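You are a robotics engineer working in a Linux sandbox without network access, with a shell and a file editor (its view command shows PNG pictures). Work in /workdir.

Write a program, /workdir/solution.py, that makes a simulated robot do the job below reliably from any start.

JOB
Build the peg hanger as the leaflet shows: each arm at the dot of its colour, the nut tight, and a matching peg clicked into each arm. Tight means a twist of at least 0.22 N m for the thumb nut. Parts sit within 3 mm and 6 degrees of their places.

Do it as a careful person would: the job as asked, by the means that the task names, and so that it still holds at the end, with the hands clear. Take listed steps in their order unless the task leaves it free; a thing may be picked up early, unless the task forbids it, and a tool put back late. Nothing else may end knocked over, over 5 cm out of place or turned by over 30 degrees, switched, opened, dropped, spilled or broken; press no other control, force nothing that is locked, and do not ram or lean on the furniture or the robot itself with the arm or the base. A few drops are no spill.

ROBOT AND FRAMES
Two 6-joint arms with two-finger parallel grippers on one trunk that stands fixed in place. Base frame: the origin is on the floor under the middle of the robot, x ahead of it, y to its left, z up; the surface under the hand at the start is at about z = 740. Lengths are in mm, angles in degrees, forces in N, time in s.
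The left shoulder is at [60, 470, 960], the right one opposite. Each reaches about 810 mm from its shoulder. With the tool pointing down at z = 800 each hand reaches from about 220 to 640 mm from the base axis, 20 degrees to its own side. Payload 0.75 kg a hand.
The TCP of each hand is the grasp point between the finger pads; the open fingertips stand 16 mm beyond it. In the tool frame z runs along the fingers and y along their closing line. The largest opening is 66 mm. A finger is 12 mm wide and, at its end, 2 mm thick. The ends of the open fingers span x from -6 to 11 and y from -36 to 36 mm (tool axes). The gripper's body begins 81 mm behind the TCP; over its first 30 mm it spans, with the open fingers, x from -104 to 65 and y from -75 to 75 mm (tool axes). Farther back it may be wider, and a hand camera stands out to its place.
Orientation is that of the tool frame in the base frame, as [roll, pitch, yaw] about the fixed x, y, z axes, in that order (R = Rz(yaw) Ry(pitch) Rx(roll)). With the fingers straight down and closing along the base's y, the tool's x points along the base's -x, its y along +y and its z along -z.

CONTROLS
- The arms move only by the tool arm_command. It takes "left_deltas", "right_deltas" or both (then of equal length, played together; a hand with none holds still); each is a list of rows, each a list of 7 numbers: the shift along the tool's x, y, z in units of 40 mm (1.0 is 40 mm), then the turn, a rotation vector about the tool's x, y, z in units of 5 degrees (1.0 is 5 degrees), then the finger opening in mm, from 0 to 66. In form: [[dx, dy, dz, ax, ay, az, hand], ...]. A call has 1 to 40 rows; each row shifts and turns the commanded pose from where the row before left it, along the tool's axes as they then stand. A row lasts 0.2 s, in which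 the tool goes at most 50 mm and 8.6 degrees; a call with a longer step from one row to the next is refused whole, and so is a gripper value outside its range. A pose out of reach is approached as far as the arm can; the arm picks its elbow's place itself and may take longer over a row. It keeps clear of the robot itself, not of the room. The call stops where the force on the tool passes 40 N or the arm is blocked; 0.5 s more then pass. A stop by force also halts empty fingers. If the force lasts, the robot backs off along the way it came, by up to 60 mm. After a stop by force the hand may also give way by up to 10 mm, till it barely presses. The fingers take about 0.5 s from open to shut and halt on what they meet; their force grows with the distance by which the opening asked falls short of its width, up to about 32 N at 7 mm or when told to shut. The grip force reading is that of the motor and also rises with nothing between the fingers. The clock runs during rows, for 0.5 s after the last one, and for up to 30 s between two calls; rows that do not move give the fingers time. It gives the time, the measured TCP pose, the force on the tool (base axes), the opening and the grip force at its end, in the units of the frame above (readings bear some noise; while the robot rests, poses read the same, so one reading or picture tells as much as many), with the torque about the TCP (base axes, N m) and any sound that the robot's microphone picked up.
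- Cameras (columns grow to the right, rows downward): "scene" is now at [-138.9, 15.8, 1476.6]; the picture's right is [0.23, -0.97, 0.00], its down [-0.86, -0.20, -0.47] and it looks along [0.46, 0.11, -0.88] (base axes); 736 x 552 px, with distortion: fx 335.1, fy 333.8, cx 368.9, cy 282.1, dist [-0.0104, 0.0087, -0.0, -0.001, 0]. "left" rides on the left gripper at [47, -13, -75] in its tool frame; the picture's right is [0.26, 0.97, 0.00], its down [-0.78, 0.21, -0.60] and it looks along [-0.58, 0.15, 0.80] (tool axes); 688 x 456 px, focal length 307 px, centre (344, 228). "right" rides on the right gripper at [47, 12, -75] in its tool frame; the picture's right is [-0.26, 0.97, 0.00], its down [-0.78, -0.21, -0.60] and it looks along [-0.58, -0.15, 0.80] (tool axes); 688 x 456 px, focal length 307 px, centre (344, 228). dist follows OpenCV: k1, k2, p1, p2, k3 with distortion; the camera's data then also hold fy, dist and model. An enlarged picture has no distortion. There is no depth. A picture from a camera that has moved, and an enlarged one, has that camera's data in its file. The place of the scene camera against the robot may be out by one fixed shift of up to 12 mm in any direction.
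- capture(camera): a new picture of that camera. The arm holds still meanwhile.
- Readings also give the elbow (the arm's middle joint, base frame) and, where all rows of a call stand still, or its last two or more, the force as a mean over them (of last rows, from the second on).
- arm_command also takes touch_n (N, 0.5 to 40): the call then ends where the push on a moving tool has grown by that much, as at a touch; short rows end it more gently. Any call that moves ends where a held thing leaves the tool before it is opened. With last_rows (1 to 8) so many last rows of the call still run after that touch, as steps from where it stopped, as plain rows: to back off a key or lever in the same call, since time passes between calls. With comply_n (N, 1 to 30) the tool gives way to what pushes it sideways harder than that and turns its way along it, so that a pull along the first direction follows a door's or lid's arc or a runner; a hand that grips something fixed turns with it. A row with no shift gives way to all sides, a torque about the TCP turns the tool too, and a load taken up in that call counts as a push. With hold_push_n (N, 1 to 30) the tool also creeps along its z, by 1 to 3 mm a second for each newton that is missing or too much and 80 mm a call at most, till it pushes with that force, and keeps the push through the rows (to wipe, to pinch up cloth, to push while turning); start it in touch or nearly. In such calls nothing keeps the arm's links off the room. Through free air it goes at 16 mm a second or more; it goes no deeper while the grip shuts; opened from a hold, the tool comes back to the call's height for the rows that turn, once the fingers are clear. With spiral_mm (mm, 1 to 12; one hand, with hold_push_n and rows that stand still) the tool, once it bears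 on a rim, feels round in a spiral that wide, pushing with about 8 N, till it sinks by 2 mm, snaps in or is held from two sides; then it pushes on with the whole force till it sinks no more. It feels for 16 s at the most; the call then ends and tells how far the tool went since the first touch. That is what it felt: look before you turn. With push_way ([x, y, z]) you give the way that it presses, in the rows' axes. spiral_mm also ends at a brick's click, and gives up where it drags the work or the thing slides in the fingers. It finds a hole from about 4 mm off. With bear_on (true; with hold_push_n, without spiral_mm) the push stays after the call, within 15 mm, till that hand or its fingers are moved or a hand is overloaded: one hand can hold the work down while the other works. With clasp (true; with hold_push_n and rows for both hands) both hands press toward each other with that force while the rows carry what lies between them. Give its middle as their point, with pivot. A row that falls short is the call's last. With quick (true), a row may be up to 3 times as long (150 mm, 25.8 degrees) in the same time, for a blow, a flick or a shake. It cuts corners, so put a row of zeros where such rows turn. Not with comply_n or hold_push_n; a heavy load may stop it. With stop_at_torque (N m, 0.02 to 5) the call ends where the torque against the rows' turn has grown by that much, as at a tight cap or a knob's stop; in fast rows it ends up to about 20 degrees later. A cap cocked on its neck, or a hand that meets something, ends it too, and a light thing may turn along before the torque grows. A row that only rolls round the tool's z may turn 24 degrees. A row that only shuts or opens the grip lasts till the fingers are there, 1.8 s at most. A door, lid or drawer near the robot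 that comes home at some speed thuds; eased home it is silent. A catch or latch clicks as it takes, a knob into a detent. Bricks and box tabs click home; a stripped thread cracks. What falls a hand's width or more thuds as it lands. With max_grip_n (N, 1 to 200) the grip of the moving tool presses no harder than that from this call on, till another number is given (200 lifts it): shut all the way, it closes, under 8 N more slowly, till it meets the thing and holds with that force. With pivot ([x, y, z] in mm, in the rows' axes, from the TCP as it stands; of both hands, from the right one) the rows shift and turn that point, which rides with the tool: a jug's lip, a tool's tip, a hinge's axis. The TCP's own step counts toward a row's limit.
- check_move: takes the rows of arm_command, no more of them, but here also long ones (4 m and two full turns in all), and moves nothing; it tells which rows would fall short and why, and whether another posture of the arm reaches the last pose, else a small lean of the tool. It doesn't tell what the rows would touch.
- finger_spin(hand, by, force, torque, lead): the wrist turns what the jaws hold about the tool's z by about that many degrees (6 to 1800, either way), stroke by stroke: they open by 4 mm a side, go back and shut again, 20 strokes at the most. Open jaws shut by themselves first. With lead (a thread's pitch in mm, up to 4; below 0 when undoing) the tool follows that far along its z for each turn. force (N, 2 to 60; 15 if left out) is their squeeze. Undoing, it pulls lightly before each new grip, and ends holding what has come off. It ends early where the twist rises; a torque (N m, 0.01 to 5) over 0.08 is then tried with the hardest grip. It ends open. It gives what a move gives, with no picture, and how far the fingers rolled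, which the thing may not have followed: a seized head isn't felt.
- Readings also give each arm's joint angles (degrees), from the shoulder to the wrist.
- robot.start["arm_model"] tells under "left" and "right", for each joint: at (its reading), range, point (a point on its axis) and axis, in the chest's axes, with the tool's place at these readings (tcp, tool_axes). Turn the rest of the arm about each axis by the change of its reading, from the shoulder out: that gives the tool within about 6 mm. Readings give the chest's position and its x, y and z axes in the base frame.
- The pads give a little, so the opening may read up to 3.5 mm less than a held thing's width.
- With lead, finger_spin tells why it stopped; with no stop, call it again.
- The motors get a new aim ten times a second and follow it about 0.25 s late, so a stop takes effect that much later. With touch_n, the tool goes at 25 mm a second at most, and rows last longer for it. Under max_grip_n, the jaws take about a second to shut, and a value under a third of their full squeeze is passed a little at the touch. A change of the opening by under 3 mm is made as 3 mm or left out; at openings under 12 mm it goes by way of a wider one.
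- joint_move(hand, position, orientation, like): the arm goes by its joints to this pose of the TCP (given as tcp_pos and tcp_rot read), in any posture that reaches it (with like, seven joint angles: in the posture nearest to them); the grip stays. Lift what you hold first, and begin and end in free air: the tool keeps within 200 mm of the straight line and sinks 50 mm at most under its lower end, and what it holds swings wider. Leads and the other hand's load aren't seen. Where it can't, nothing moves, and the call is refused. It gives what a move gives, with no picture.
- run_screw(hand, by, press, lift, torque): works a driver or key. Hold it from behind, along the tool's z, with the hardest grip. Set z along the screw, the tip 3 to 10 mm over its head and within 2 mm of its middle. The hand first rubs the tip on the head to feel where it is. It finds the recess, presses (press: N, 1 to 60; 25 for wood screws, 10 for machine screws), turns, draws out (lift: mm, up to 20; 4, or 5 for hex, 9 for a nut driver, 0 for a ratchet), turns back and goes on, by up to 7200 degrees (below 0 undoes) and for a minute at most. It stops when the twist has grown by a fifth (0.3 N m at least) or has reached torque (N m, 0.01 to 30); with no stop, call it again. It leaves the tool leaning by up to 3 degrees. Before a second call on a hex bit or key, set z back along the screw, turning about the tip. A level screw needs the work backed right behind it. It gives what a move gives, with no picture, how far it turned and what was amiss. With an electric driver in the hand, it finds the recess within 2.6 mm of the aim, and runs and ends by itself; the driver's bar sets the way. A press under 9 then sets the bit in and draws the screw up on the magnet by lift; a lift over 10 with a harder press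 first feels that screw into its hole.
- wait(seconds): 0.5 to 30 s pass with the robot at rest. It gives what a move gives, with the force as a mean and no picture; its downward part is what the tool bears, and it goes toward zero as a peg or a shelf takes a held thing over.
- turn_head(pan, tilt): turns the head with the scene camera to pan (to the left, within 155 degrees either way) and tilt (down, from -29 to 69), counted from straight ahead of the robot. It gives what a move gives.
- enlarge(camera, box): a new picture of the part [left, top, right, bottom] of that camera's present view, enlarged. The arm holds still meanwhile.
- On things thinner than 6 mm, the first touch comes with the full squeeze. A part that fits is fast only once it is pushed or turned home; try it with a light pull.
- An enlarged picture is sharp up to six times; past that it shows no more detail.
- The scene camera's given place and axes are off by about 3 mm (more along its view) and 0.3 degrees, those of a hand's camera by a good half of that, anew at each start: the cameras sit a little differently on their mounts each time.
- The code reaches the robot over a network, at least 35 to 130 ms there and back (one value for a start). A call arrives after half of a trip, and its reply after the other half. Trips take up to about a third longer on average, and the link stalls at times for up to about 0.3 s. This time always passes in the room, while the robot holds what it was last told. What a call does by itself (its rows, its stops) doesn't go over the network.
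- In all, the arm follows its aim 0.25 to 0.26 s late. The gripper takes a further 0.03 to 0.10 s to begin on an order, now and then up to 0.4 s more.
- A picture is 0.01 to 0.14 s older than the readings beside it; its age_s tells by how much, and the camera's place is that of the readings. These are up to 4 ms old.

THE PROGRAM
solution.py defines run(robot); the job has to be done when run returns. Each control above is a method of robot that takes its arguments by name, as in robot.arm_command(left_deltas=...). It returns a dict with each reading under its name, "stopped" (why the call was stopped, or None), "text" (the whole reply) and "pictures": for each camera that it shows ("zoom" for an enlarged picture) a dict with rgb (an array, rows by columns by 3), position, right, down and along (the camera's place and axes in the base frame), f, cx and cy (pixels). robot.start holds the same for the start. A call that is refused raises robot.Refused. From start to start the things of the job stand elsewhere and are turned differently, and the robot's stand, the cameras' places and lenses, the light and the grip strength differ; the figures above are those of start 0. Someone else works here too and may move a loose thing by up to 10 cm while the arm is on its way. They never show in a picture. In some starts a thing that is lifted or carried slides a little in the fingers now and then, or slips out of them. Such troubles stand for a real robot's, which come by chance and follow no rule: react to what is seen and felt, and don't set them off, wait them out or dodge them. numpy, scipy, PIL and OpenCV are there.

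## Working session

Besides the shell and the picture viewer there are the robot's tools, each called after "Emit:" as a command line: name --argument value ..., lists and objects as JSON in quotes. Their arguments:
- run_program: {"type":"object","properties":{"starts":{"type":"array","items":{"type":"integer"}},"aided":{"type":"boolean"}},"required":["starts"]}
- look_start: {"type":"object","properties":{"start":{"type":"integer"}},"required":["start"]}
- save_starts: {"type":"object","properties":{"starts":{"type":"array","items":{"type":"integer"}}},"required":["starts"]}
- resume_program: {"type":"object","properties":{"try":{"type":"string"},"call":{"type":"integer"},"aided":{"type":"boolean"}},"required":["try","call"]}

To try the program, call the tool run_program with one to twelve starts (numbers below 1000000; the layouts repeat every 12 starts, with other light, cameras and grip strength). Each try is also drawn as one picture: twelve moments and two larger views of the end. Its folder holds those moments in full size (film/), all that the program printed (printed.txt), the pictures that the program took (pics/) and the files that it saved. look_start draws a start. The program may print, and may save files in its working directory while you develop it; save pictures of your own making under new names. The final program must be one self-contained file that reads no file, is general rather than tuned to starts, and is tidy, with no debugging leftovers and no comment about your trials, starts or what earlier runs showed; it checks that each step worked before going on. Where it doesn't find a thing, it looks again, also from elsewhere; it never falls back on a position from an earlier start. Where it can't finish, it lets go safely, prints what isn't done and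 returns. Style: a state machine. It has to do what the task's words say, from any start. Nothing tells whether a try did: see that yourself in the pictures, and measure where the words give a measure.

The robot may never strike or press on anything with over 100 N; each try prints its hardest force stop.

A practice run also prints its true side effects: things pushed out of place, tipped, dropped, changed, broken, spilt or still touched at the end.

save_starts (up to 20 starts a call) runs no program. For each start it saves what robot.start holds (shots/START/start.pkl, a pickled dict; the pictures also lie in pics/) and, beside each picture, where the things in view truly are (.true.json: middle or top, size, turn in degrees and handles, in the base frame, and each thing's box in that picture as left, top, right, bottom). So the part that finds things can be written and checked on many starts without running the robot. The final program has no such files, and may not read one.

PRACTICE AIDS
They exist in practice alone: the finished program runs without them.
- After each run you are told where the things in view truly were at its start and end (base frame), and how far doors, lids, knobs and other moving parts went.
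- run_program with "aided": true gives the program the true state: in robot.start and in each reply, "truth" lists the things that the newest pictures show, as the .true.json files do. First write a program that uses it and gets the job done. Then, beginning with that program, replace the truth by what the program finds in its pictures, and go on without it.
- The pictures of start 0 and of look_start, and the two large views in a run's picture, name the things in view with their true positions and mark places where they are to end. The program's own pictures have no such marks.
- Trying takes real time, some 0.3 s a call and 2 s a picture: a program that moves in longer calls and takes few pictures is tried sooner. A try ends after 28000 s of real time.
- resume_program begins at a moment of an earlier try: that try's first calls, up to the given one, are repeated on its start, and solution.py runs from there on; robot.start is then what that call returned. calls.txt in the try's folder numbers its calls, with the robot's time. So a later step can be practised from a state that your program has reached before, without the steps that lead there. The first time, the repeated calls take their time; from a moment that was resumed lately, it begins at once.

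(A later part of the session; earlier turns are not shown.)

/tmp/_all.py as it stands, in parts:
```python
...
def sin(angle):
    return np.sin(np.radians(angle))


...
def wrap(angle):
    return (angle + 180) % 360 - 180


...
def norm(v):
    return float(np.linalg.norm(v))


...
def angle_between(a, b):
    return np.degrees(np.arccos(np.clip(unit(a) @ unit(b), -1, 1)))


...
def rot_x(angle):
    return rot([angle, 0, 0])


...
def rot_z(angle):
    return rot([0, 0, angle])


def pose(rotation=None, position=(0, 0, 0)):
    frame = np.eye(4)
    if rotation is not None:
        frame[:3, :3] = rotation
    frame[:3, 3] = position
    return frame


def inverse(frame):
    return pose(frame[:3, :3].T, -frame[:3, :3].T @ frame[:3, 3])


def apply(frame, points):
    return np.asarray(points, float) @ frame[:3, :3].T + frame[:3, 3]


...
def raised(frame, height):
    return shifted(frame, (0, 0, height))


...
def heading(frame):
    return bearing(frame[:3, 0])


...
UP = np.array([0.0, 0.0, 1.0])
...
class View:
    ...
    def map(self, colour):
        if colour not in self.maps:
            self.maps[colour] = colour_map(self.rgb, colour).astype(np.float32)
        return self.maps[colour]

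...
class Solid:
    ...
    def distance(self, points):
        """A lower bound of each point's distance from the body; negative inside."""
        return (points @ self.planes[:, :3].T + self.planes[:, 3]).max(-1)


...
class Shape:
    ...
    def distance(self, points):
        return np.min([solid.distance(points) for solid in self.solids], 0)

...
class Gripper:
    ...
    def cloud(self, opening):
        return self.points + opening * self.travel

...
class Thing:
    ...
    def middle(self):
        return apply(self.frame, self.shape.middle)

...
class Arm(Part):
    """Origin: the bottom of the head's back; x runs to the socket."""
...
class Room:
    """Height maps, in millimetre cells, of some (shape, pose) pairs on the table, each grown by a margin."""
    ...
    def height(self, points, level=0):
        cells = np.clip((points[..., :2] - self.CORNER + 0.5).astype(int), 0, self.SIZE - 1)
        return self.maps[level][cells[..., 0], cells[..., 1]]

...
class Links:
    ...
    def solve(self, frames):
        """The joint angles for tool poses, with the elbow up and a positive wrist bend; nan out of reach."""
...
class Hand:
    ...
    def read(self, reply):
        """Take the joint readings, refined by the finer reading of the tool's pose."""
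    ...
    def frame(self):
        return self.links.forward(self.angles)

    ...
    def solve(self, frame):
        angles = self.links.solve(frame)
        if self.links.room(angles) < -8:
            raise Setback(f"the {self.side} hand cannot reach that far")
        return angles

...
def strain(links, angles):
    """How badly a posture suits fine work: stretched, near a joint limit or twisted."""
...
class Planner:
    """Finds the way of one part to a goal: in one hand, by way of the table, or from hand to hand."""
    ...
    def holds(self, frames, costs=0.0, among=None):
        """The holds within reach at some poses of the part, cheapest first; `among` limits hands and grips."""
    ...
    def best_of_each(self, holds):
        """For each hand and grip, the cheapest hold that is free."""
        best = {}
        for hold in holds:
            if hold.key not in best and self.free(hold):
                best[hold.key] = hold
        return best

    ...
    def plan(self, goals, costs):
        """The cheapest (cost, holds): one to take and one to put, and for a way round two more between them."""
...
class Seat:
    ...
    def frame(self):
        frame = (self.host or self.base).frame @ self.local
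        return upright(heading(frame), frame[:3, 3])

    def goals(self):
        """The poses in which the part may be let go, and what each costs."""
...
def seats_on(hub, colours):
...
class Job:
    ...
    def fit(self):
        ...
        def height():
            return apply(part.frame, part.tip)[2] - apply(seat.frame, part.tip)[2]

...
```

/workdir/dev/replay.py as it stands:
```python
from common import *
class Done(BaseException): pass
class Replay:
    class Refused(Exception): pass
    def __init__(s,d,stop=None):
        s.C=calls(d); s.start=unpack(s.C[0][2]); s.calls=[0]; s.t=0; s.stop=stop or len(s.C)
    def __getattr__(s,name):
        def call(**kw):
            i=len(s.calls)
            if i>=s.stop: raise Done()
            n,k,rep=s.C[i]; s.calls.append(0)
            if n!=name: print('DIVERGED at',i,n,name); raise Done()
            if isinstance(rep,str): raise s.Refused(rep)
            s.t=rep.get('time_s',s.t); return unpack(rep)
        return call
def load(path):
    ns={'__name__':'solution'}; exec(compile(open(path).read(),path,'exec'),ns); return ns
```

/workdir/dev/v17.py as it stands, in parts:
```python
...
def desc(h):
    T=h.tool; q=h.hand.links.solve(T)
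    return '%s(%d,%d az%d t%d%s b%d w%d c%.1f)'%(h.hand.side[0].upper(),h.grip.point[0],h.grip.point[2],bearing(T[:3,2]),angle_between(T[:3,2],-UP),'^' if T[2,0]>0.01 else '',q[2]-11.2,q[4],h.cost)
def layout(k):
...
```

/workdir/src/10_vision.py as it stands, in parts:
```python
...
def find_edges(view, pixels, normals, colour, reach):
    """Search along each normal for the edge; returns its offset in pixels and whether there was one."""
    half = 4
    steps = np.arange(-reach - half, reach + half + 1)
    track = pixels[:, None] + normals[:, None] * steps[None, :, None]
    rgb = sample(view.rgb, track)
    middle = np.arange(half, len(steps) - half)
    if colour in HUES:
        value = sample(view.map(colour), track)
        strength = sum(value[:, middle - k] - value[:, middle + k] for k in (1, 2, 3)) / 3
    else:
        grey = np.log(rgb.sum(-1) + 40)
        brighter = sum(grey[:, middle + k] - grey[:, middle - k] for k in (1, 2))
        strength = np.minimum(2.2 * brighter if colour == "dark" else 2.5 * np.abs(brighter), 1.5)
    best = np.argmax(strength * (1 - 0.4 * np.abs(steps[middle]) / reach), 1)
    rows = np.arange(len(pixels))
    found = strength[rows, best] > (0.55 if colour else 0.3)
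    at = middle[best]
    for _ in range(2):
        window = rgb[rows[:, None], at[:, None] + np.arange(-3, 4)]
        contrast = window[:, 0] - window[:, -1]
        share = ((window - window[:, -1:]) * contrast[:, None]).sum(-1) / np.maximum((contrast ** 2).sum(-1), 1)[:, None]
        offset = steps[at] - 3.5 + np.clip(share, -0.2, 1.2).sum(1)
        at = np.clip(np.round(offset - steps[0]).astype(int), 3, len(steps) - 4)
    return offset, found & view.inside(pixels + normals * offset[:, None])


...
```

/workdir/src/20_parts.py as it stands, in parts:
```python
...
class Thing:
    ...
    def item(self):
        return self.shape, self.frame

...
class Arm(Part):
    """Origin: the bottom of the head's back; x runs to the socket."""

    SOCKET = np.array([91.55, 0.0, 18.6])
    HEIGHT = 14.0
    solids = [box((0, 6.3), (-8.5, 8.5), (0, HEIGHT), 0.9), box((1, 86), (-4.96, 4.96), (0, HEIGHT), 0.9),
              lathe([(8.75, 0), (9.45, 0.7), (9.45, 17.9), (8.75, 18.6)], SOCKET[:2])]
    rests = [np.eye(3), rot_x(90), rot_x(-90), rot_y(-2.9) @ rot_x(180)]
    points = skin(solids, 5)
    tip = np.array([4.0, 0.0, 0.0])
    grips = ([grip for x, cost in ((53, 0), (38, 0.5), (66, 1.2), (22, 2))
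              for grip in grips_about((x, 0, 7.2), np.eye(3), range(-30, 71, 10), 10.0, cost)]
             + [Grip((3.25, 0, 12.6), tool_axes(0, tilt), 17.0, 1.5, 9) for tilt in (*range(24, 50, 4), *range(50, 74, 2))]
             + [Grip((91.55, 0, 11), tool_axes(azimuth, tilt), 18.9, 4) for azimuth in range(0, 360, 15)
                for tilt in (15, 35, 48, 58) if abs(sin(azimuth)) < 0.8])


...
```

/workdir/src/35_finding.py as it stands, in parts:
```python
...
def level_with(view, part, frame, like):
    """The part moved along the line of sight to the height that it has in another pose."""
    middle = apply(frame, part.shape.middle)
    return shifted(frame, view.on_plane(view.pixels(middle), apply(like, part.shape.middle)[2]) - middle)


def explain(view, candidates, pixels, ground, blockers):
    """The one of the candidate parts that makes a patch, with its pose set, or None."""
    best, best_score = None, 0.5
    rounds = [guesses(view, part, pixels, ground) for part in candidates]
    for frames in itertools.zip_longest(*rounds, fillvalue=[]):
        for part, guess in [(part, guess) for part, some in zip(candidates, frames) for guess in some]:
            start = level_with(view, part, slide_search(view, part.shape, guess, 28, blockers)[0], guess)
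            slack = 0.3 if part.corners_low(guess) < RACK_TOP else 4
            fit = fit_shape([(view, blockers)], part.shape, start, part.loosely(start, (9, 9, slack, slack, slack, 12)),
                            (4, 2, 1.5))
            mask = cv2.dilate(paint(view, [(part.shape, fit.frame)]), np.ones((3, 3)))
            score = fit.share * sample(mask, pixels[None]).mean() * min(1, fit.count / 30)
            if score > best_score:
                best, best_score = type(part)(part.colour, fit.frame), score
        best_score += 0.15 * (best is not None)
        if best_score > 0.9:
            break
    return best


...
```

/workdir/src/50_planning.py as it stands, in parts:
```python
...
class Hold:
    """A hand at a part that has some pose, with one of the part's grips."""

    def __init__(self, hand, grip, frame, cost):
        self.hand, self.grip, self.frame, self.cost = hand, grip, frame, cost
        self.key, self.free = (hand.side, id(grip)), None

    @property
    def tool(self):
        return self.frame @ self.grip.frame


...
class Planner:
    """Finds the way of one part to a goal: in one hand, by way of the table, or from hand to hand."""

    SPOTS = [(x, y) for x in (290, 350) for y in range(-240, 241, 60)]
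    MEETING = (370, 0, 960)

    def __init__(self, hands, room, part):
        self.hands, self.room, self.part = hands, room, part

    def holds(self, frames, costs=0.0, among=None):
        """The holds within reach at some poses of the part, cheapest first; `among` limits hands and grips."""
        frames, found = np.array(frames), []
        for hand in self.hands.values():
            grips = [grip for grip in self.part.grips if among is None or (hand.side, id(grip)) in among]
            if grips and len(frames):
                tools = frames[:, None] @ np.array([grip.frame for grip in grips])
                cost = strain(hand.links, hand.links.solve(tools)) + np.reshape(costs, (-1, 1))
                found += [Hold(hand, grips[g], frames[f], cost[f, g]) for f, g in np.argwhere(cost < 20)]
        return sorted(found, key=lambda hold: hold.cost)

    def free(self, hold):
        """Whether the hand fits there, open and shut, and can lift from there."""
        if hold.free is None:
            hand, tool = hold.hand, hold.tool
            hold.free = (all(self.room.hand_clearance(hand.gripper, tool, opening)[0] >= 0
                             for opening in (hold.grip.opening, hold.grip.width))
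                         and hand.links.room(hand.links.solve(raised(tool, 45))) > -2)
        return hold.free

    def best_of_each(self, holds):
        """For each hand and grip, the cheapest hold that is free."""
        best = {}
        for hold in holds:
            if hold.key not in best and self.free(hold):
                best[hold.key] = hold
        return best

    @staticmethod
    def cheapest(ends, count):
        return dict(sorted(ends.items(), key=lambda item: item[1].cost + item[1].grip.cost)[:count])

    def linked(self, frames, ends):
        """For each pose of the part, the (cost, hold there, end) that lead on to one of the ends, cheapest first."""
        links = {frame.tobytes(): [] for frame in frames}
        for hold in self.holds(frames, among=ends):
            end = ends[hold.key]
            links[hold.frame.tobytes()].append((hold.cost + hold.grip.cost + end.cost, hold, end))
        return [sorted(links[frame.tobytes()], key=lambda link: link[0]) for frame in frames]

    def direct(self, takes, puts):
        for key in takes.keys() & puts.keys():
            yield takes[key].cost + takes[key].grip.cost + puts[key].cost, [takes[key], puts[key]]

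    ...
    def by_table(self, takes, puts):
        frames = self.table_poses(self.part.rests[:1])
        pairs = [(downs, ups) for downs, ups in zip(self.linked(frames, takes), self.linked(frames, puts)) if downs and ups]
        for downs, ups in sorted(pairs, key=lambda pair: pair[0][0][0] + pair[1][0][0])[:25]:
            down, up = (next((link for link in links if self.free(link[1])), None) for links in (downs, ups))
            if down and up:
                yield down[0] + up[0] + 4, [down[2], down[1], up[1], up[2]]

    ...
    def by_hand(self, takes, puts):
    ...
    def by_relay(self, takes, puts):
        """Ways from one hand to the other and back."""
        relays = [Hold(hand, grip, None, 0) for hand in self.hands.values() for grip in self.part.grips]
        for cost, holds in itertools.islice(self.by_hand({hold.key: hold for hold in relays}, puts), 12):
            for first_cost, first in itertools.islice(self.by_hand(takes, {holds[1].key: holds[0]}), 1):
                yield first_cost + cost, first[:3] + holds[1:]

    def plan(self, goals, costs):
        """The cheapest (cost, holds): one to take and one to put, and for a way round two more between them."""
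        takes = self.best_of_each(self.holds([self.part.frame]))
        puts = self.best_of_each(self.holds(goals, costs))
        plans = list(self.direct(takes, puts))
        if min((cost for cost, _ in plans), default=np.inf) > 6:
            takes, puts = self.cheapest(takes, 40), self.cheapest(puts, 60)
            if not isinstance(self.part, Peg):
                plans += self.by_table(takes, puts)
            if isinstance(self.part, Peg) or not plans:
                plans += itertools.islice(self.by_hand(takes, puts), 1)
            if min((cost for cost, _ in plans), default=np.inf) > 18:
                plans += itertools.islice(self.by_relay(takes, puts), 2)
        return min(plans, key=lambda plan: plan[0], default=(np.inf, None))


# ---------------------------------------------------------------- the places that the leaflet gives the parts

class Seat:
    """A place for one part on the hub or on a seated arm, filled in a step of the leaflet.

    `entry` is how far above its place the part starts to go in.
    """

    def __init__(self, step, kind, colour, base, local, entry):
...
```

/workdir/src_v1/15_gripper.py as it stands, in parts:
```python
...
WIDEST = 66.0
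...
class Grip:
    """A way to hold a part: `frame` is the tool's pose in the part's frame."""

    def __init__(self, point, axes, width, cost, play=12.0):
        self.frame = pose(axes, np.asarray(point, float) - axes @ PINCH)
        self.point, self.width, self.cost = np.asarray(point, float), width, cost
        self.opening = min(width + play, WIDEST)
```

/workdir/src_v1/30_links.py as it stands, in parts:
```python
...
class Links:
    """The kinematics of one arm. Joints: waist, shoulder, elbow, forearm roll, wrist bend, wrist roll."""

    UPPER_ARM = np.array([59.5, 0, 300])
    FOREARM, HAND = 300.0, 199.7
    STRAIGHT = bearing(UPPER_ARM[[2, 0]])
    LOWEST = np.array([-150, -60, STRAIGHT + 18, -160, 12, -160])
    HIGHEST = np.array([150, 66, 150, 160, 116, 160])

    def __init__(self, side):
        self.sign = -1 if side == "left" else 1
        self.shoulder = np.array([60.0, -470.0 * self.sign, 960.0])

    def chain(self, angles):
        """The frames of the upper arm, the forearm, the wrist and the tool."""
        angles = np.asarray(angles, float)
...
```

```bash
cd /workdir; cat > dev/ed.py <<'E'
def sub(f,a,b):
    f='/workdir/src/'+f if '/' not in f else f
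    s=open(f).read(); assert s.count(a)==1,(f,s.count(a),a); open(f,'w').write(s.replace(a,b))
E
cd dev; python3 - <<'E'
from ed import sub
sub('10_vision.py','2.2 * brighter','1.8 * brighter')
sub('35_finding.py','(9, 9, slack, slack, slack, 12)','(9, 9, 5, slack, slack, 12)')
sub('35_finding.py','type(part)(part.colour, fit.frame), score','type(part)(part.colour, level_with(view, part, fit.frame, guess)), score')
E
rm -f /tmp/lay*.pkl; time python3 v17.py 9 12 13 14 15 16 17 18 19 20 21 22 23 2>&1 | cut -c1-250
```

```text
layout 0 [521.  52.] 18
  green peg     0 11.5 0.1s [ 637. -186.] R(0,44 az7 t38 b61 w28 c0.5) R(0,44 az59 t38 b73 w41 c0.1) L(0,22 az-120 t69 b63 w77 c1.3) L(0,22 az-59 t69 b55 w30 c4.2) yaw30
  red peg      90 inf 0.3s [624. -90.]  
  blue peg     45 11.6 0.2s [ 630. -138.] R(0,44 az7 t45 b60 w25 c0.9) R(0,44 az59 t45 b82 w27 c0.1) L(0,22 az-120 t61 b60 w75 c1.2) L(0,22 az-74 t61 b62 w49 c3.9) yaw-30
  time 2
layout 1 [521.  -0.] 18
  red peg      90 inf 0.4s [ 661. -196.]  
  time 2
layout 2 [521.  -0.] 18
  green arm     0 9.0 0.3s [331. 310.] L(3,12 az29 t40 b125 w44 c1.9) L(3,12 az0 t44 b32 w56 c5.6) 
  green arm   179 inf 0.3s [648. 132.]  
  time 3
layout 3 [521. -49.] 18
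  time 2
layout 4 [521.   0.] 18
  time 2
layout 5 [520. 101.] 18
  green peg     0 11.4 0.2s [ 541. -108.] R(0,51 az79 t45 b68 w41 c1.1) R(0,51 az59 t45 b81 w29 c0.1) L(0,22 az-120 t54 b57 w75 c1.1) L(0,22 az-52 t54 b58 w24 c3.6) yaw-52
  red peg      89 9.2 0.3s [ 522. -203.] R(0,51 az79 t45 b84 w45 c1.3) R(0,51 az59 t45 b81 w29 c0.1) L(0,22 az-120 t54 b57 w75 c1.1) L(0,22 az-90 t54 b78 w62 c1.3) yaw-180
  blue peg     44 11.0 0.3s [ 513. -250.] R(0,34 az79 t76 b90 w71 c1.8) R(0,34 az120 t76 b64 w80 c1.4) L(0,51 az-59 t38 b72 w42 c0.1) L(0,51 az-30 t38 b70 w28 c2.6) yaw-75
  time 2
layout 6 [520. -50.] 18
  yellow arm  -45 9.8 0.2s [338.  63.] L(53,7 az-10 t0 b70 w54 c0.2) L(53,7 az19 t0 b104 w37 c0.4) L(3,12 az-160 t48 b64 w91 c1.2) L(3,12 az-45 t48 b41 w23 c2.4) 
  time 2
layout 7 [523.   1.] 18
  green arm  -179 9.1 0.1s [722. 198.] L(3,12 az-4 t39 b51 w26 c0.9) L(3,12 az-120 t40 b103 w48 c1.4) R(53,7 az59 t29 b58 w28 c0.2) R(53,7 az0 t29 b49 w57 c1.1) 
  time 3
layout 8 [571.  50.] 18
  green arm     0 10.1 0.2s [559. 398.] L(53,7 az-158 t0 b65 w57 c0.0) L(53,7 az20 t0 b67 w56 c0.5) L(3,12 az20 t58 b68 w75 c1.4) L(3,12 az0 t58 b48 w43 c2.6) 
  red arm     -90 10.5 0.1s [623. 268.] L(53,7 az18 t20 b51 w49 c0.8) L(53,7 az-100 t20 b93 w33 c0.8) R(91,11 az34 t34 b63 w30 c0.8) R(91,11 az44 t34 b56 w32 c0.2) 
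  green arm   179 11.9 0.1s [717. 276.] L(91,11 az-41 t47 b52 w30 c1.4) L(91,11 az-35 t48 b77 w31 c1.4) L(53,7 az-80 t29 b58 w29 c0.3) L(53,7 az0 t29 b55 w51 c0.8) 
  green peg     0 13.3 0.1s [ 593. -186.] R(0,51 az61 t29 b61 w42 c0.6) R(0,51 az59 t29 b62 w55 c0.1) L(0,22 az-120 t69 b63 w77 c1.3) L(0,22 az-52 t69 b39 w23 c5.9) yaw-52
  time 2
layout 9 [571.  -1.] 18
  green arm     0 inf 0.1s [304. 303.]  
  green arm  -179 15.6 0.1s [613. 157.] L(91,11 az-79 t47 b41 w55 c3.8) L(91,11 az-15 t48 b61 w51 c1.3) R(53,7 az-60 t49 b62 w89 c1.3) R(53,7 az0 t50 b53 w51 c1.3) 
  yellow arm  -44 9.7 0.1s [479. 197.] L(53,7 az-1 t0 b68 w55 c0.2) L(53,7 az19 t0 b104 w37 c0.4) L(3,12 az-160 t48 b64 w91 c1.2) L(3,12 az-44 t48 b41 w23 c2.4) 
  blue arm     45 9.2 0.2s [666. 282.] L(91,11 az-38 t58 b61 w26 c1.7) L(91,11 az0 t58 b41 w39 c3.4) 
  yellow arm  135 10.9 0.1s [695. 380.] L(91,11 az17 t35 b50 w32 c0.9) L(91,11 az54 t34 b63 w76 c1.1) L(53,7 az-80 t19 b87 w28 c0.5) L(53,7 az-44 t20 b48 w52 c0.5) 
  green peg     0 24.8 0.2s [ 583. -204.] R(0,51 az77 t38 b63 w49 c1.0) R(0,51 az59 t38 b72 w42 c0.1) L(0,22 az-120 t61 b60 w75 c1.2) L(0,22 az-90 t61 b87 w41 c1.3) R(0,51 az89 t83 b94 w54 c1.8) R(0,51 az30 t83 b37 w18 c8.6) yaw-150
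  red peg      90 9.2 0.1s [ 560. -298.] R(0,51 az77 t29 b74 w51 c0.9) R(0,51 az59 t29 b62 w55 c0.1) L(0,22 az-120 t69 b63 w77 c1.3) L(0,22 az-89 t69 b56 w65 c1.5) yaw-180
  blue peg     45 10.0 0.2s [ 627. -263.] R(0,22 az-13 t61 b80 w40 c1.8) R(0,22 az119 t61 b60 w75 c1.2) L(0,44 az-60 t45 b82 w27 c0.1) L(0,44 az-44 t45 b42 w32 c1.5) yaw0
  time 2
layout 10 [571.   1.] 18
  green arm     0 inf 0.1s [530. 405.]  
  red arm      90 10.7 0.1s [661. 286.] L(38,7 az-70 t40 b46 w53 c1.9) L(38,7 az20 t40 b77 w61 c1.2) L(53,7 az-160 t49 b58 w83 c1.3) L(53,7 az-89 t49 b45 w57 c1.8) 
  green arm  -179 inf 0.3s [675. 185.]  
  yellow arm  -44 11.4 0.1s [536. 159.] L(66,7 az-25 t20 b73 w31 c0.1) L(66,7 az19 t19 b101 w37 c1.0) L(3,12 az-160 t48 b56 w92 c1.3) L(3,12 az-44 t48 b42 w23 c2.3) 
  blue arm     45 9.8 0.3s [402. 125.] L(53,7 az-85 t0 b71 w53 c0.2) L(53,7 az0 t0 b77 w51 c0.4) R(3,12 az0 t48 b56 w65 c1.3) R(3,12 az45 t48 b41 w23 c2.4) 
  blue arm   -134 inf 0.3s [765. 326.]  
  green peg     0 inf 0.3s [ 574. -200.]  
  red peg      90 9.1 0.1s [ 555. -295.] R(0,51 az79 t29 b74 w52 c0.9) R(0,51 az59 t29 b62 w55 c0.1) L(0,22 az-120 t69 b63 w77 c1.3) L(0,22 az-89 t69 b57 w65 c1.5) yaw-180
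  blue peg     45 9.9 0.2s [ 620. -258.] R(0,22 az-11 t61 b82 w40 c1.8) R(0,22 az119 t61 b60 w75 c1.2) L(0,44 az-60 t45 b82 w27 c0.1) L(0,44 az-44 t45 b42 w32 c1.4) yaw0
  time 3
layout 11 [570.   0.] 18
  green arm     0 inf 0.1s [409. 416.]  
  green arm  -179 inf 0.3s [647. 162.]  
  blue arm   -134 9.1 0.1s [673. 271.] L(91,11 az-59 t58 b59 w41 c1.7) L(91,11 az-89 t58 b41 w44 c3.5) 
  green peg     0 24.8 0.3s [ 615. -190.] R(0,51 az61 t38 b61 w39 c0.8) R(0,51 az59 t38 b72 w42 c0.1) L(0,22 az-120 t61 b60 w75 c1.2) L(0,22 az-90 t61 b87 w41 c1.3) R(0,51 az89 t83 b94 w54 c1.8) R(0,51 az30 t83 b37 w18 c8.7) yaw-150
  red peg      90 9.3 0.1s [ 666. -217.] R(0,51 az61 t45 b50 w43 c1.3) R(0,51 az59 t45 b81 w29 c0.1) L(0,22 az-120 t54 b57 w75 c1.1) L(0,22 az-89 t54 b52 w60 c1.3) yaw-180
  blue peg     45 9.6 0.2s [ 642. -259.] R(0,22 az-28 t61 b62 w53 c1.5) R(0,22 az119 t61 b60 w75 c1.2) L(0,44 az-60 t45 b82 w27 c0.1) L(0,44 az-44 t45 b42 w32 c1.4) yaw0
  time 2
real	1m6.358s
user	1m5.736s
sys	0m0.841s
```

```bash
cd /workdir/dev; cat v20.py; cat > v22.py <<'E'
from v17 import *
def why(k,name,head):
    hands,hub,cols,fix,found=layout(k)
    for seat in seats_on(hub,cols):
        plans=[]
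        for p in [p for p in found if type(p) is seat.kind and p.colour==seat.colour and not hasattr(p,'used')]:
            room=Room(fix+[o.item for o in found if o is not p]); P=Planner(hands,room,p)
            plans.append((*P.plan(*seat.goals()),p,P))
        c,h,p,P=min(plans,key=lambda x:x[0])
        if p.name==name and abs(wrap(heading(seat.frame)-head))<5:
            print('==',k,name,head,p.middle.round(),round(heading(p.frame)),'hub',hub.frame[:2,3].round(), 'dist',round(min(norm((c-hub.frame[:3,3])[:2]) for c in p.corners)))
            for lab,H in (('take',P.holds([p.frame])),('put',P.holds(*seat.goals()))):
                F=list(P.best_of_each(H).values()); print(' ',lab,len(H),'free',len(F),' '.join(map(desc,F[:6])))
                if not F:
                    rows=[]
                    for x in H:
                        pts=apply(x.tool,x.hand.gripper.cloud(x.grip.opening)); t=x.hand.gripper.tips
                        cl=np.r_[pts[:t,2]-P.room.height(pts[:t],0),pts[t:,2]-P.room.height(pts[t:],1)]; i=cl.argmin()
                        rows.append((-(cl<0).sum(),cl[i],desc(x),pts[i].round(),x.hand.gripper.points[i].round(),round(float(x.hand.links.room(x.hand.links.solve(raised(x.tool,45)))))))
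                    for r in sorted(rows,key=lambda r:-r[0])[:4]: print('     ',*r)
            return P,seat,fix,found
        p.used=1; p.frame=seat.frame; seat.part=p
if __name__=='__main__':
    for a in [(12,'red peg',90),(13,'red peg',90),(14,'green arm',180),(21,'green arm',0),(22,'green arm',0),(23,'green arm',0),(22,'green arm',180),(22,'blue arm',-135),(22,'green peg',0),(23,'green arm',180)]: why(*a)
E
python3 v22.py | cut -c1-260
```

```text
from v17 import *
def why(k,xy,seatidx=None):
    hands,hub,cols,fix,found=layout(k)
    p=min(found,key=lambda p:norm(p.middle[:2]-xy)); room=Room(fix+[o.item for o in found if o is not p]); P=Planner(hands,room,p)
    print(k,p.name,p.middle,heading(p.frame),'hub',hub.frame[:2,3])
    hs=P.holds([p.frame]); print(' reach',len(hs),'free',len(P.best_of_each(hs)))
    for h in hs[:10]:
        pts=apply(h.tool,h.hand.gripper.cloud(h.grip.opening)); g=h.hand.gripper
        cl=np.r_[pts[:g.tips,2]-room.height(pts[:g.tips],0),pts[g.tips:,2]-room.height(pts[g.tips:],1)]; i=cl.argmin()
        print('   ',desc(h),h.free,cl[i].round(1),apply(inverse(h.tool),pts[i]),pts[i])
    if seatidx is not None:
        s=seats_on(hub,cols)[seatidx]; hs=P.holds(*s.goals()); print(' put reach',len(hs),'free',len(P.best_of_each(hs)))
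        for h in hs[:10]:
            pts=apply(h.tool,h.hand.gripper.cloud(h.grip.opening)); g=h.hand.gripper
            cl=np.r_[pts[:g.tips,2]-room.height(pts[:g.tips],0),pts[g.tips:,2]-room.height(pts[g.tips:],1)]; i=cl.argmin()
            print('   ',desc(h),h.free,cl[i].round(1),apply(inverse(h.tool),pts[i]),pts[i])
if __name__=='__main__':
    why(12,(652,195)); why(21,(304,303),0); why(21,(407,112)); why(21,(583,-204),10)
    print([(p.name,p.middle[:2].round()) for p in layout(12)[4]])
== 12 red peg 90 [624. -90. 786.] -82 hub [521.  52.] dist 167
  take 15 free 3 R(0,44 az7 t45 b50 w32 c1.1) R(0,44 az7 t38 b41 w40 c1.8) R(0,44 az7 t29 b27 w54 c4.9)
  put 2620 free 110 L(0,22 az0 t9 b56 w65 c0.4) L(0,22 az0 t9 b56 w65 c0.4) L(0,44 az0 t20 b65 w55 c0.4) L(0,44 az0 t20 b65 w55 c0.4) L(0,44 az0 t9 b54 w68 c0.4) L(0,44 az0 t9 b54 w68 c0.4)
== 13 red peg 90 [ 661. -196.  786.] -99 hub [521.  -0.] dist 233
  take 15 free 3 R(0,44 az-9 t45 b53 w37 c1.1) R(0,44 az-9 t38 b46 w43 c1.4) R(0,44 az-9 t29 b35 w53 c2.7)
  put 2500 free 148 L(0,22 az0 t20 b55 w59 c0.5) L(0,22 az0 t20 b55 w59 c0.5) L(0,44 az0 t20 b53 w62 c0.6) L(0,44 az0 t20 b53 w62 c0.6) L(0,44 az0 t29 b63 w51 c0.6) L(0,44 az0 t29 b63 w51 c0.6)
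== 14 green arm 180 [648. 132. 749.] -162 hub [521.  -0.] dist 139
  take 7 free 0 
      -168 -67.86253611058271 L(91,11 az-27 t34 b56 w23 c0.4) [592. 104. 752.] [10. -5.  9.] 16
      -195 -67.8621543870064 L(91,11 az2 t34 b45 w42 c1.6) [601.  98. 752.] [10. -5.  9.] 11
      -196 -67.86215657009541 L(91,11 az-12 t34 b53 w30 c0.7) [596. 100. 752.] [10. -5.  9.] 15
      -230 -70.49353816900486 L(91,11 az-12 t47 b64 w20 c1.7) [511. 121. 771.] [ 53. -18. -70.] 10
  put 369 free 124 R(91,11 az44 t15 b55 w55 c0.2) L(91,11 az-45 t15 b55 w55 c0.2) R(91,11 az29 t15 b53 w58 c0.4) L(91,11 az-30 t15 b53 w58 c0.4) L(91,11 az-45 t35 b79 w22 c0.5) R(91,11 az44 t35 b79 w22 c0.5)
== 21 green arm 0 [304. 303. 749.] 92 hub [571.  -1.] dist 361
  take 78 free 78 L(22,7 az92 t30^ b98 w62 c0.3) L(22,7 az92 t20^ b105 w51 c0.3) L(22,7 az127 t0 b117 w30 c0.3) L(22,7 az92 t10^ b111 w40 c0.3) L(38,7 az92 t30^ b101 w60 c0.3) L(38,7 az92 t20^ b107 w49 c0.3)
  put 0 free 0 
== 22 green arm 0 [530. 405. 749.] 122 hub [571.   1.] dist 358
  take 115 free 107 L(91,11 az-12 t14 b97 w25 c0.2) L(22,7 az-159 t0 b70 w54 c0.3) L(38,7 az-159 t0 b73 w53 c0.3) L(53,7 az-159 t0 b76 w51 c0.3) L(22,7 az122 t10^ b61 w66 c0.3) L(66,7 az-159 t0 b79 w50 c0.3)
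  put 0 free 0 
== 23 green arm 0 [409. 416. 749.] -169 hub [570.   0.] dist 431
  take 45 free 45 L(22,7 az-103 t0 b101 w38 c0.1) L(22,7 az-169 t10^ b92 w52 c0.1) L(38,7 az-103 t0 b105 w37 c0.1) L(22,7 az-169 t20^ b82 w66 c0.1) L(38,7 az-169 t10^ b96 w50 c0.1) L(38,7 az-169 t20^ b87 w63 c0.1)
  put 0 free 0 
== 22 green arm 180 [675. 185. 749.] -154 hub [571.   1.] dist 169
  take 8 free 0 
      -3 -14.018758840426585 L(91,11 az-18 t35 b55 w24 c0.4) [560. 113. 828.] [  7. -76. -81.] 16
      -4 -40.17027765671389 L(91,11 az-18 t58 b73 w18 c2.9) [536. 120. 783.] [ 20. -76. -72.] 4
      -24 -50.68982659418407 L(91,11 az-3 t35 b51 w33 c0.9) [579. 127. 791.] [ 27. -28. -51.] 14
      -38 -67.90351881941433 L(91,11 az-3 t48 b62 w24 c1.3) [573. 127. 774.] [ 28. -28. -47.] 14
  put 254 free 84 R(91,11 az45 t34 b70 w25 c0.2) L(91,11 az-44 t34 b69 w25 c0.2) R(91,11 az30 t34 b67 w31 c0.5) L(91,11 az-29 t34 b67 w32 c0.5) R(91,11 az15 t34 b61 w42 c0.7) L(91,11 az-14 t34 b60 w43 c0.7)
== 22 blue arm -135 [765. 326. 749.] 87 hub [571.   1.] dist 330
  take 0 free 0 
  put 122 free 42 R(53,7 az45 t29 b63 w34 c0.1) R(91,11 az45 t15 b57 w54 c0.1) R(66,7 az45 t29 b67 w31 c0.1) R(38,7 az45 t29 b57 w36 c0.1) R(66,7 az45 t20 b54 w49 c0.1) R(91,11 az30 t15 b56 w55 c0.2)
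== 22 green peg 0 [ 574. -200.  786.] -101 hub [571.   1.] dist 193
  take 54 free 23 R(0,44 az-11 t19 b58 w52 c0.5) R(0,22 az-11 t19 b58 w49 c0.5) R(0,44 az-11 t29 b67 w42 c0.7) R(0,22 az79 t19 b54 w55 c0.7) R(0,22 az-11 t29 b67 w40 c0.7) R(0,34 az79 t19 b53 w57 c0.7)
  put 4 free 2 L(0,51 az-29 t83 b37 w18 c8.6) L(0,51 az-29 t83 b37 w18 c8.6)
== 23 green arm 180 [647. 162. 749.] 36 hub [570.   0.] dist 132
  take 5 free 0 
      -1 -10.137205420278974 L(91,11 az-9 t34 b40 w34 c2.3) [606. 121. 813.] [ 20. -76. -72.] 9
      -5 -25.989253717517272 L(91,11 az5 t47 b46 w33 c2.3) [613. 103. 797.] [ 20. -76. -72.] 9
      -7 -26.486938991417787 L(91,11 az-9 t47 b55 w17 c2.3) [574. 127. 815.] [ 20. -76. -99.] 8
      -9 -39.82387847229188 L(91,11 az5 t57 b52 w33 c2.4) [606. 102. 783.] [ 20. -76. -72.] 10
  put 254 free 84 R(91,11 az45 t34 b70 w25 c0.2) L(91,11 az-44 t34 b70 w25 c0.2) R(91,11 az30 t34 b67 w31 c0.5) L(91,11 az-29 t34 b67 w31 c0.5) R(91,11 az15 t34 b61 w42 c0.7) L(91,11 az-14 t34 b61 w42 c0.7)
```

```bash
cd /workdir/dev; python3 - <<'E'
from v22 import *
P,seat,fix,found=why(21,'green arm',0)
print(seat.frame[:3,3], seat.base.frame[:3,3])
H=P.hands['left']
for g in Arm.grips:
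    if g.point[0]<4:
        T=seat.goals()[0][1]@g.frame; print(round(angle_between(T[:3,2],-UP)),H.links.solve(T), strain(H.links,H.links.solve(T)), norm(T[:3,3]-199.7*T[:3,2]-H.links.shoulder))
E
```

```text
== 21 green arm 0 [304. 303. 749.] 92 hub [571.  -1.] dist 361
  take 78 free 78 L(22,7 az92 t30^ b98 w62 c0.3) L(22,7 az92 t20^ b105 w51 c0.3) L(22,7 az127 t0 b117 w30 c0.3) L(22,7 az92 t10^ b111 w40 c0.3) L(38,7 az92 t30^ b101 w60 c0.3) L(38,7 az92 t20^ b107 w49 c0.3)
  put 0 free 0 
[595.08  -1.15 819.  ] [570.63  -1.17 833.  ]
24 [46.05   nan   nan   nan   nan   nan] inf 658.9927047920472
28 [46.92   nan   nan   nan   nan   nan] inf 648.9976464085903
32 [47.79   nan   nan   nan   nan   nan] inf 639.4226086632623
36 [48.63   nan   nan   nan   nan   nan] inf 630.334411463762
40 [49.46   nan   nan   nan   nan   nan] inf 621.7996133941471
44 [50.27   nan   nan   nan   nan   nan] inf 613.8837054988624
48 [51.04   nan   nan   nan   nan   nan] inf 606.6501949306988
50 [ 51.41  71.68  21.71 -44.33  59.04  65.58] inf 603.3083947757021
52 [ 51.77  69.63  26.93 -48.09  56.34  69.76] inf 600.1595932516334
54 [ 52.12  68.38  30.59 -51.78  54.43  73.58] inf 597.2107085482816
56 [ 52.45  67.54  33.46 -55.47  52.98  77.27] inf 594.4683340358869
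58 [ 52.77  66.98  35.82 -59.17  51.9   80.9 ] inf 591.9387031301391
60 [ 53.08  66.62  37.79 -62.87  51.12  84.47] inf 589.627654665535
62 [ 53.37  66.43  39.46 -66.56  50.61  87.97] inf 587.5405991975706
64 [ 53.65  66.39  40.86 -70.2   50.35  91.39] inf 585.6824866698206
66 [ 53.91  66.47  42.04 -73.77  50.3   94.71] inf 584.0577758884373
68 [ 54.15  66.67  43.02 -77.26  50.44  97.91] inf 582.670406242929
70 [ 54.37  66.98  43.8  -80.65  50.77 100.97] inf 581.5237720975977
72 [ 54.58  67.39  44.4  -83.92  51.25 103.87] inf 580.6207002523877
```

```bash
cd /workdir/dev; python3 - <<'E'
from ed import sub
sub('30_links.py','[150, 66, 150, 160, 116, 160]','[150, 70, 150, 160, 116, 160]')
sub('20_parts.py','*range(50, 74, 2))]','*range(50, 68, 2))]')
sub('50_planning.py','''    """A hand at a part that has some pose, with one of the part's grips."""

    def __init__(self, hand, grip, frame, cost):
        self.hand, self.grip, self.frame, self.cost = hand, grip, frame, cost
        self.key, self.free = (hand.side, id(grip)), None

    @property
    def tool(self):
        return self.frame @ self.grip.frame
''','''    """A hand at a part that has some pose, with one of the part's grips, which it may come at with a `skew`."""

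    def __init__(self, hand, grip, frame, cost, skew=(0, 0)):
        self.hand, self.grip, self.frame, self.cost, self.skew = hand, grip, frame, cost, skew
        self.key, self.free = (hand.side, id(grip)), None
        self.opening = min(grip.opening + 0.5 * abs(skew[0]) + 0.1 * abs(skew[1]), WIDEST)

    def tool_at(self, frame):
        return frame @ self.grip.askew(*self.skew)

    @property
    def tool(self):
        return self.tool_at(self.frame)
''')
sub('15_gripper.py','''        self.opening = min(width + play, WIDEST)
''','''        self.opening = min(width + play, WIDEST)

    def askew(self, yaw, roll):
        """The tool turned about the part's z and x; the part lines itself up as the fingers shut."""
        if not yaw and not roll:
            return self.frame
        axes = rot_z(yaw) @ rot_x(roll)
        return pose(axes, self.point - axes @ self.point + abs(roll) / 8 * UP) @ self.frame
''')
sub('50_planning.py','''    MEETING = (370, 0, 960)
''','''    MEETING = (370, 0, 960)
    SKEWS = [(yaw, roll) for yaw in (0, 14, -14, 27, -27) for roll in (0, 16, -16)][1:]
''')
sub('50_planning.py','''    def holds(self, frames, costs=0.0, among=None):''','''    def holds(self, frames, costs=0.0, among=None, skew=(0, 0)):''')
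sub('50_planning.py','''np.array([grip.frame for grip in grips])''','''np.array([grip.askew(*skew) for grip in grips])''')
sub('50_planning.py','''frames[f], cost[f, g]) for''','''frames[f], cost[f, g], skew) for''')
sub('50_planning.py','''                             for opening in (hold.grip.opening, hold.grip.width))
                         and hand.links.room(hand.links.solve(raised(tool, 45))) > -2)
''','''                             for opening in (hold.opening, hold.grip.width))
                         and hand.links.room(hand.links.solve(raised(tool, 45))) > -2)
            if hold.free and any(hold.skew):
                cloud = apply(inverse(hold.frame) @ tool, hand.gripper.cloud(hold.opening))
                hold.free = self.part.shape.distance(cloud).min() > 2.5
''')
sub('50_planning.py','''    @staticmethod
    def cheapest(ends, count):
        return dict(sorted(ends.items(), key=lambda item: item[1].cost + item[1].grip.cost)[:count])

''','')
sub('50_planning.py','''        puts = self.best_of_each(self.holds(goals, costs))
        plans = list(self.direct(takes, puts))
        if min((cost for cost, _ in plans), default=np.inf) > 6:
            takes, puts = self.cheapest(takes, 40), self.cheapest(puts, 60)
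            if not isinstance(self.part, Peg):
                plans += self.by_table(takes, puts)
            if isinstance(self.part, Peg) or not plans:
                plans += itertools.islice(self.by_hand(takes, puts), 1)
            if min((cost for cost, _ in plans), default=np.inf) > 18:
                plans += itertools.islice(self.by_relay(takes, puts), 2)
        return min(plans, key=lambda plan: plan[0], default=(np.inf, None))
''','''        puts = self.best_of_each(self.holds(goals, costs))
        puts = {key: hold for key, hold in puts.items() if hold.grip.precise}
        best = (np.inf, None)

        def better(plans):
            return min([best, *plans], key=lambda plan: plan[0])

        best = better(self.direct(takes, puts))
        if isinstance(self.part, Peg):
            if best[0] > 6:
                best = better(itertools.islice(self.by_hand(takes, puts), 1))
            if best[0] > 22:
                best = better(itertools.islice(self.by_relay(takes, puts), 2))
        elif best[0] > 6:
            best = better(self.by_table(takes, puts))
            if best[0] > 14 and isinstance(self.part, Arm):
                askew = [hold for skew in self.SKEWS
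                         for hold in self.holds([self.part.frame], 1 + abs(skew[0]) / 14 + abs(skew[1]) / 8, skew=skew)]
                best = better(self.by_table(self.best_of_each(sorted(askew, key=lambda hold: hold.cost)), puts))
        return best
''')
sub('50_planning.py','''        """The cheapest (cost, holds): one to take and one to put, and for a way round two more between them."""''','''        """The cheapest (cost, holds): one to take and one to put, and two more between them for each change of grip."""''')
sub('15_gripper.py','''    """A way to hold a part: `frame` is the tool's pose in the part's frame."""

    def __init__(self, point, axes, width, cost, play=12.0):''','''    """A way to hold a part: `frame` is the tool's pose in the part's frame. Only `precise` ones serve to fit it."""

    def __init__(self, point, axes, width, cost, play=12.0, precise=True):''')
sub('15_gripper.py','''self.point, self.width, self.cost = np.asarray(point, float), width, cost''','''self.point, self.width, self.cost, self.precise = np.asarray(point, float), width, cost, precise''')
sub('20_parts.py','''18.9, 4) for azimuth in range(0, 360, 15)
                for tilt in (15, 35, 48, 58) if abs(sin(azimuth)) < 0.8])''','''18.9, 2.5, precise=False)
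                for azimuth in range(0, 360, 15) for tilt in (15, 35, 48, 58) if abs(sin(azimuth)) < 0.8])''')
sub('/workdir/dev/v17.py',"q[2]-11.2,q[4],h.cost)","q[2]-11.2,q[4],h.cost)+(str(h.skew) if any(h.skew) else '')")
E
time python3 v17.py 10.5 12 13 14 15 16 17 18 19 20 21 22 23 2>&1 | cut -c1-250
```

```text
layout 0 [521.  52.] 18
  green peg     0 11.5 0.1s [ 637. -186.] R(0,44 az7 t38 b61 w28 c0.5) R(0,44 az59 t38 b73 w41 c0.1) L(0,22 az-120 t69 b63 w77 c1.3) L(0,22 az-59 t69 b55 w30 c4.2) yaw30
  blue peg     45 11.2 0.2s [ 587. -242.] R(0,44 az7 t29 b76 w27 c0.4) R(0,44 az59 t29 b63 w54 c0.1) L(0,22 az-120 t69 b63 w77 c1.3) L(0,22 az-82 t69 b55 w60 c4.0) yaw-37
  time 2
layout 1 [521.  -0.] 18
  time 2
layout 2 [521.  -0.] 18
  green arm   179 17.4 0.3s [648. 132.] L(91,11 az-74 t26 b30 w56 c9.1)(27, 16) L(91,11 az-90 t15 b98 w28 c0.5) R(53,7 az59 t29 b58 w28 c0.2) R(53,7 az0 t30 b49 w57 c1.1) 
  time 3
layout 3 [521. -49.] 18
  time 2
layout 4 [521.   0.] 18
  time 2
layout 5 [520. 101.] 18
  green peg     0 11.4 0.2s [ 541. -108.] R(0,51 az79 t45 b68 w41 c1.1) R(0,51 az59 t45 b81 w29 c0.1) L(0,22 az-120 t54 b57 w75 c1.1) L(0,22 az-52 t54 b58 w24 c3.6) yaw-52
  time 2
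layout 6 [520. -50.] 18
  time 2
layout 7 [523.   1.] 18
  time 3
layout 8 [571.  50.] 18
  blue arm     44 11.9 0.2s [484. 326.] L(53,7 az-128 t0 b83 w48 c0.1) L(53,7 az0 t0 b77 w51 c0.4) R(3,12 az0 t54 b55 w68 c1.4) R(3,12 az44 t54 b29 w21 c4.6) 
  green peg     0 12.8 0.1s [ 593. -186.] R(0,51 az61 t29 b61 w42 c0.6) R(0,51 az59 t29 b62 w55 c0.1) L(0,22 az-120 t75 b64 w79 c1.4) L(0,22 az-52 t75 b42 w26 c5.3) yaw-52
  time 2
layout 9 [571.  -1.] 18
  green arm     0 14.0 0.4s [304. 303.] L(53,7 az127 t0 b121 w28 c0.4) L(53,7 az-60 t0 b92 w43 c0.0) R(3,12 az119 t58 b58 w56 c1.4) R(3,12 az0 t58 b26 w51 c6.7) 
  green arm  -179 12.9 0.1s [613. 157.] L(91,11 az-79 t47 b41 w55 c2.6) L(91,11 az-15 t48 b61 w51 c1.3) R(53,7 az-60 t49 b62 w89 c1.3) R(53,7 az0 t50 b53 w51 c1.3) 
  green peg     0 10.9 0.1s [ 583. -204.] R(0,44 az-13 t61 b80 w46 c1.7) R(0,44 az37 t61 b21 w19 c9.0) yaw-52
  time 3
layout 10 [571.   1.] 18
  green arm     0 14.2 0.7s [530. 405.] L(53,7 az-159 t0 b76 w51 c0.3) L(53,7 az-60 t0 b92 w43 c0.0) R(3,12 az119 t58 b58 w56 c1.4) R(3,12 az0 t58 b25 w51 c6.9) 
  green arm  -179 13.0 0.3s [675. 185.] L(91,11 az-33 t26 b44 w39 c4.0)(0, 16) L(91,11 az-70 t15 b72 w38 c0.0) R(53,7 az-40 t49 b57 w84 c1.3) R(53,7 az0 t50 b53 w50 c1.3) 
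  yellow arm  -44 11.4 0.1s [536. 159.] L(66,7 az-25 t20 b73 w31 c0.1) L(66,7 az19 t19 b101 w37 c1.0) L(3,12 az-160 t48 b56 w92 c1.3) L(3,12 az-44 t48 b42 w23 c2.3) 
  blue arm   -134 16.2 0.2s [765. 326.] L(91,11 az-20 t44 b38 w24 c7.7)(27, -16) L(91,11 az70 t34 b63 w83 c1.2) R(53,7 az39 t29 b52 w38 c0.7) R(53,7 az45 t29 b63 w34 c0.1) 
  green peg     0 17.1 0.1s [ 574. -200.] R(0,51 az79 t38 b65 w49 c1.0) R(0,51 az59 t38 b72 w42 c0.1) L(0,22 az-120 t61 b60 w75 c1.2) L(0,22 az-37 t61 b22 w17 c9.5) yaw-37
  time 3
layout 11 [570.   0.] 18
  green arm     0 14.0 0.3s [409. 416.] L(53,7 az-103 t0 b108 w35 c0.1) L(53,7 az-60 t0 b92 w43 c0.0) R(3,12 az119 t58 b58 w56 c1.4) R(3,12 az0 t58 b25 w51 c6.9) 
  green arm  -179 14.5 0.3s [647. 162.] L(91,11 az2 t41 b44 w33 c4.8)(0, -16) L(91,11 az-74 t34 b57 w25 c0.5) R(53,7 az120 t49 b80 w57 c1.4) R(53,7 az0 t49 b53 w51 c1.3) 
  green peg     0 17.1 0.1s [ 615. -190.] R(0,51 az61 t38 b61 w39 c0.8) R(0,51 az59 t38 b72 w42 c0.1) L(0,22 az-120 t61 b60 w75 c1.2) L(0,22 az-37 t61 b21 w17 c9.6) yaw-37
  time 3
real	0m34.797s
user	0m34.354s
sys	0m0.525s
```

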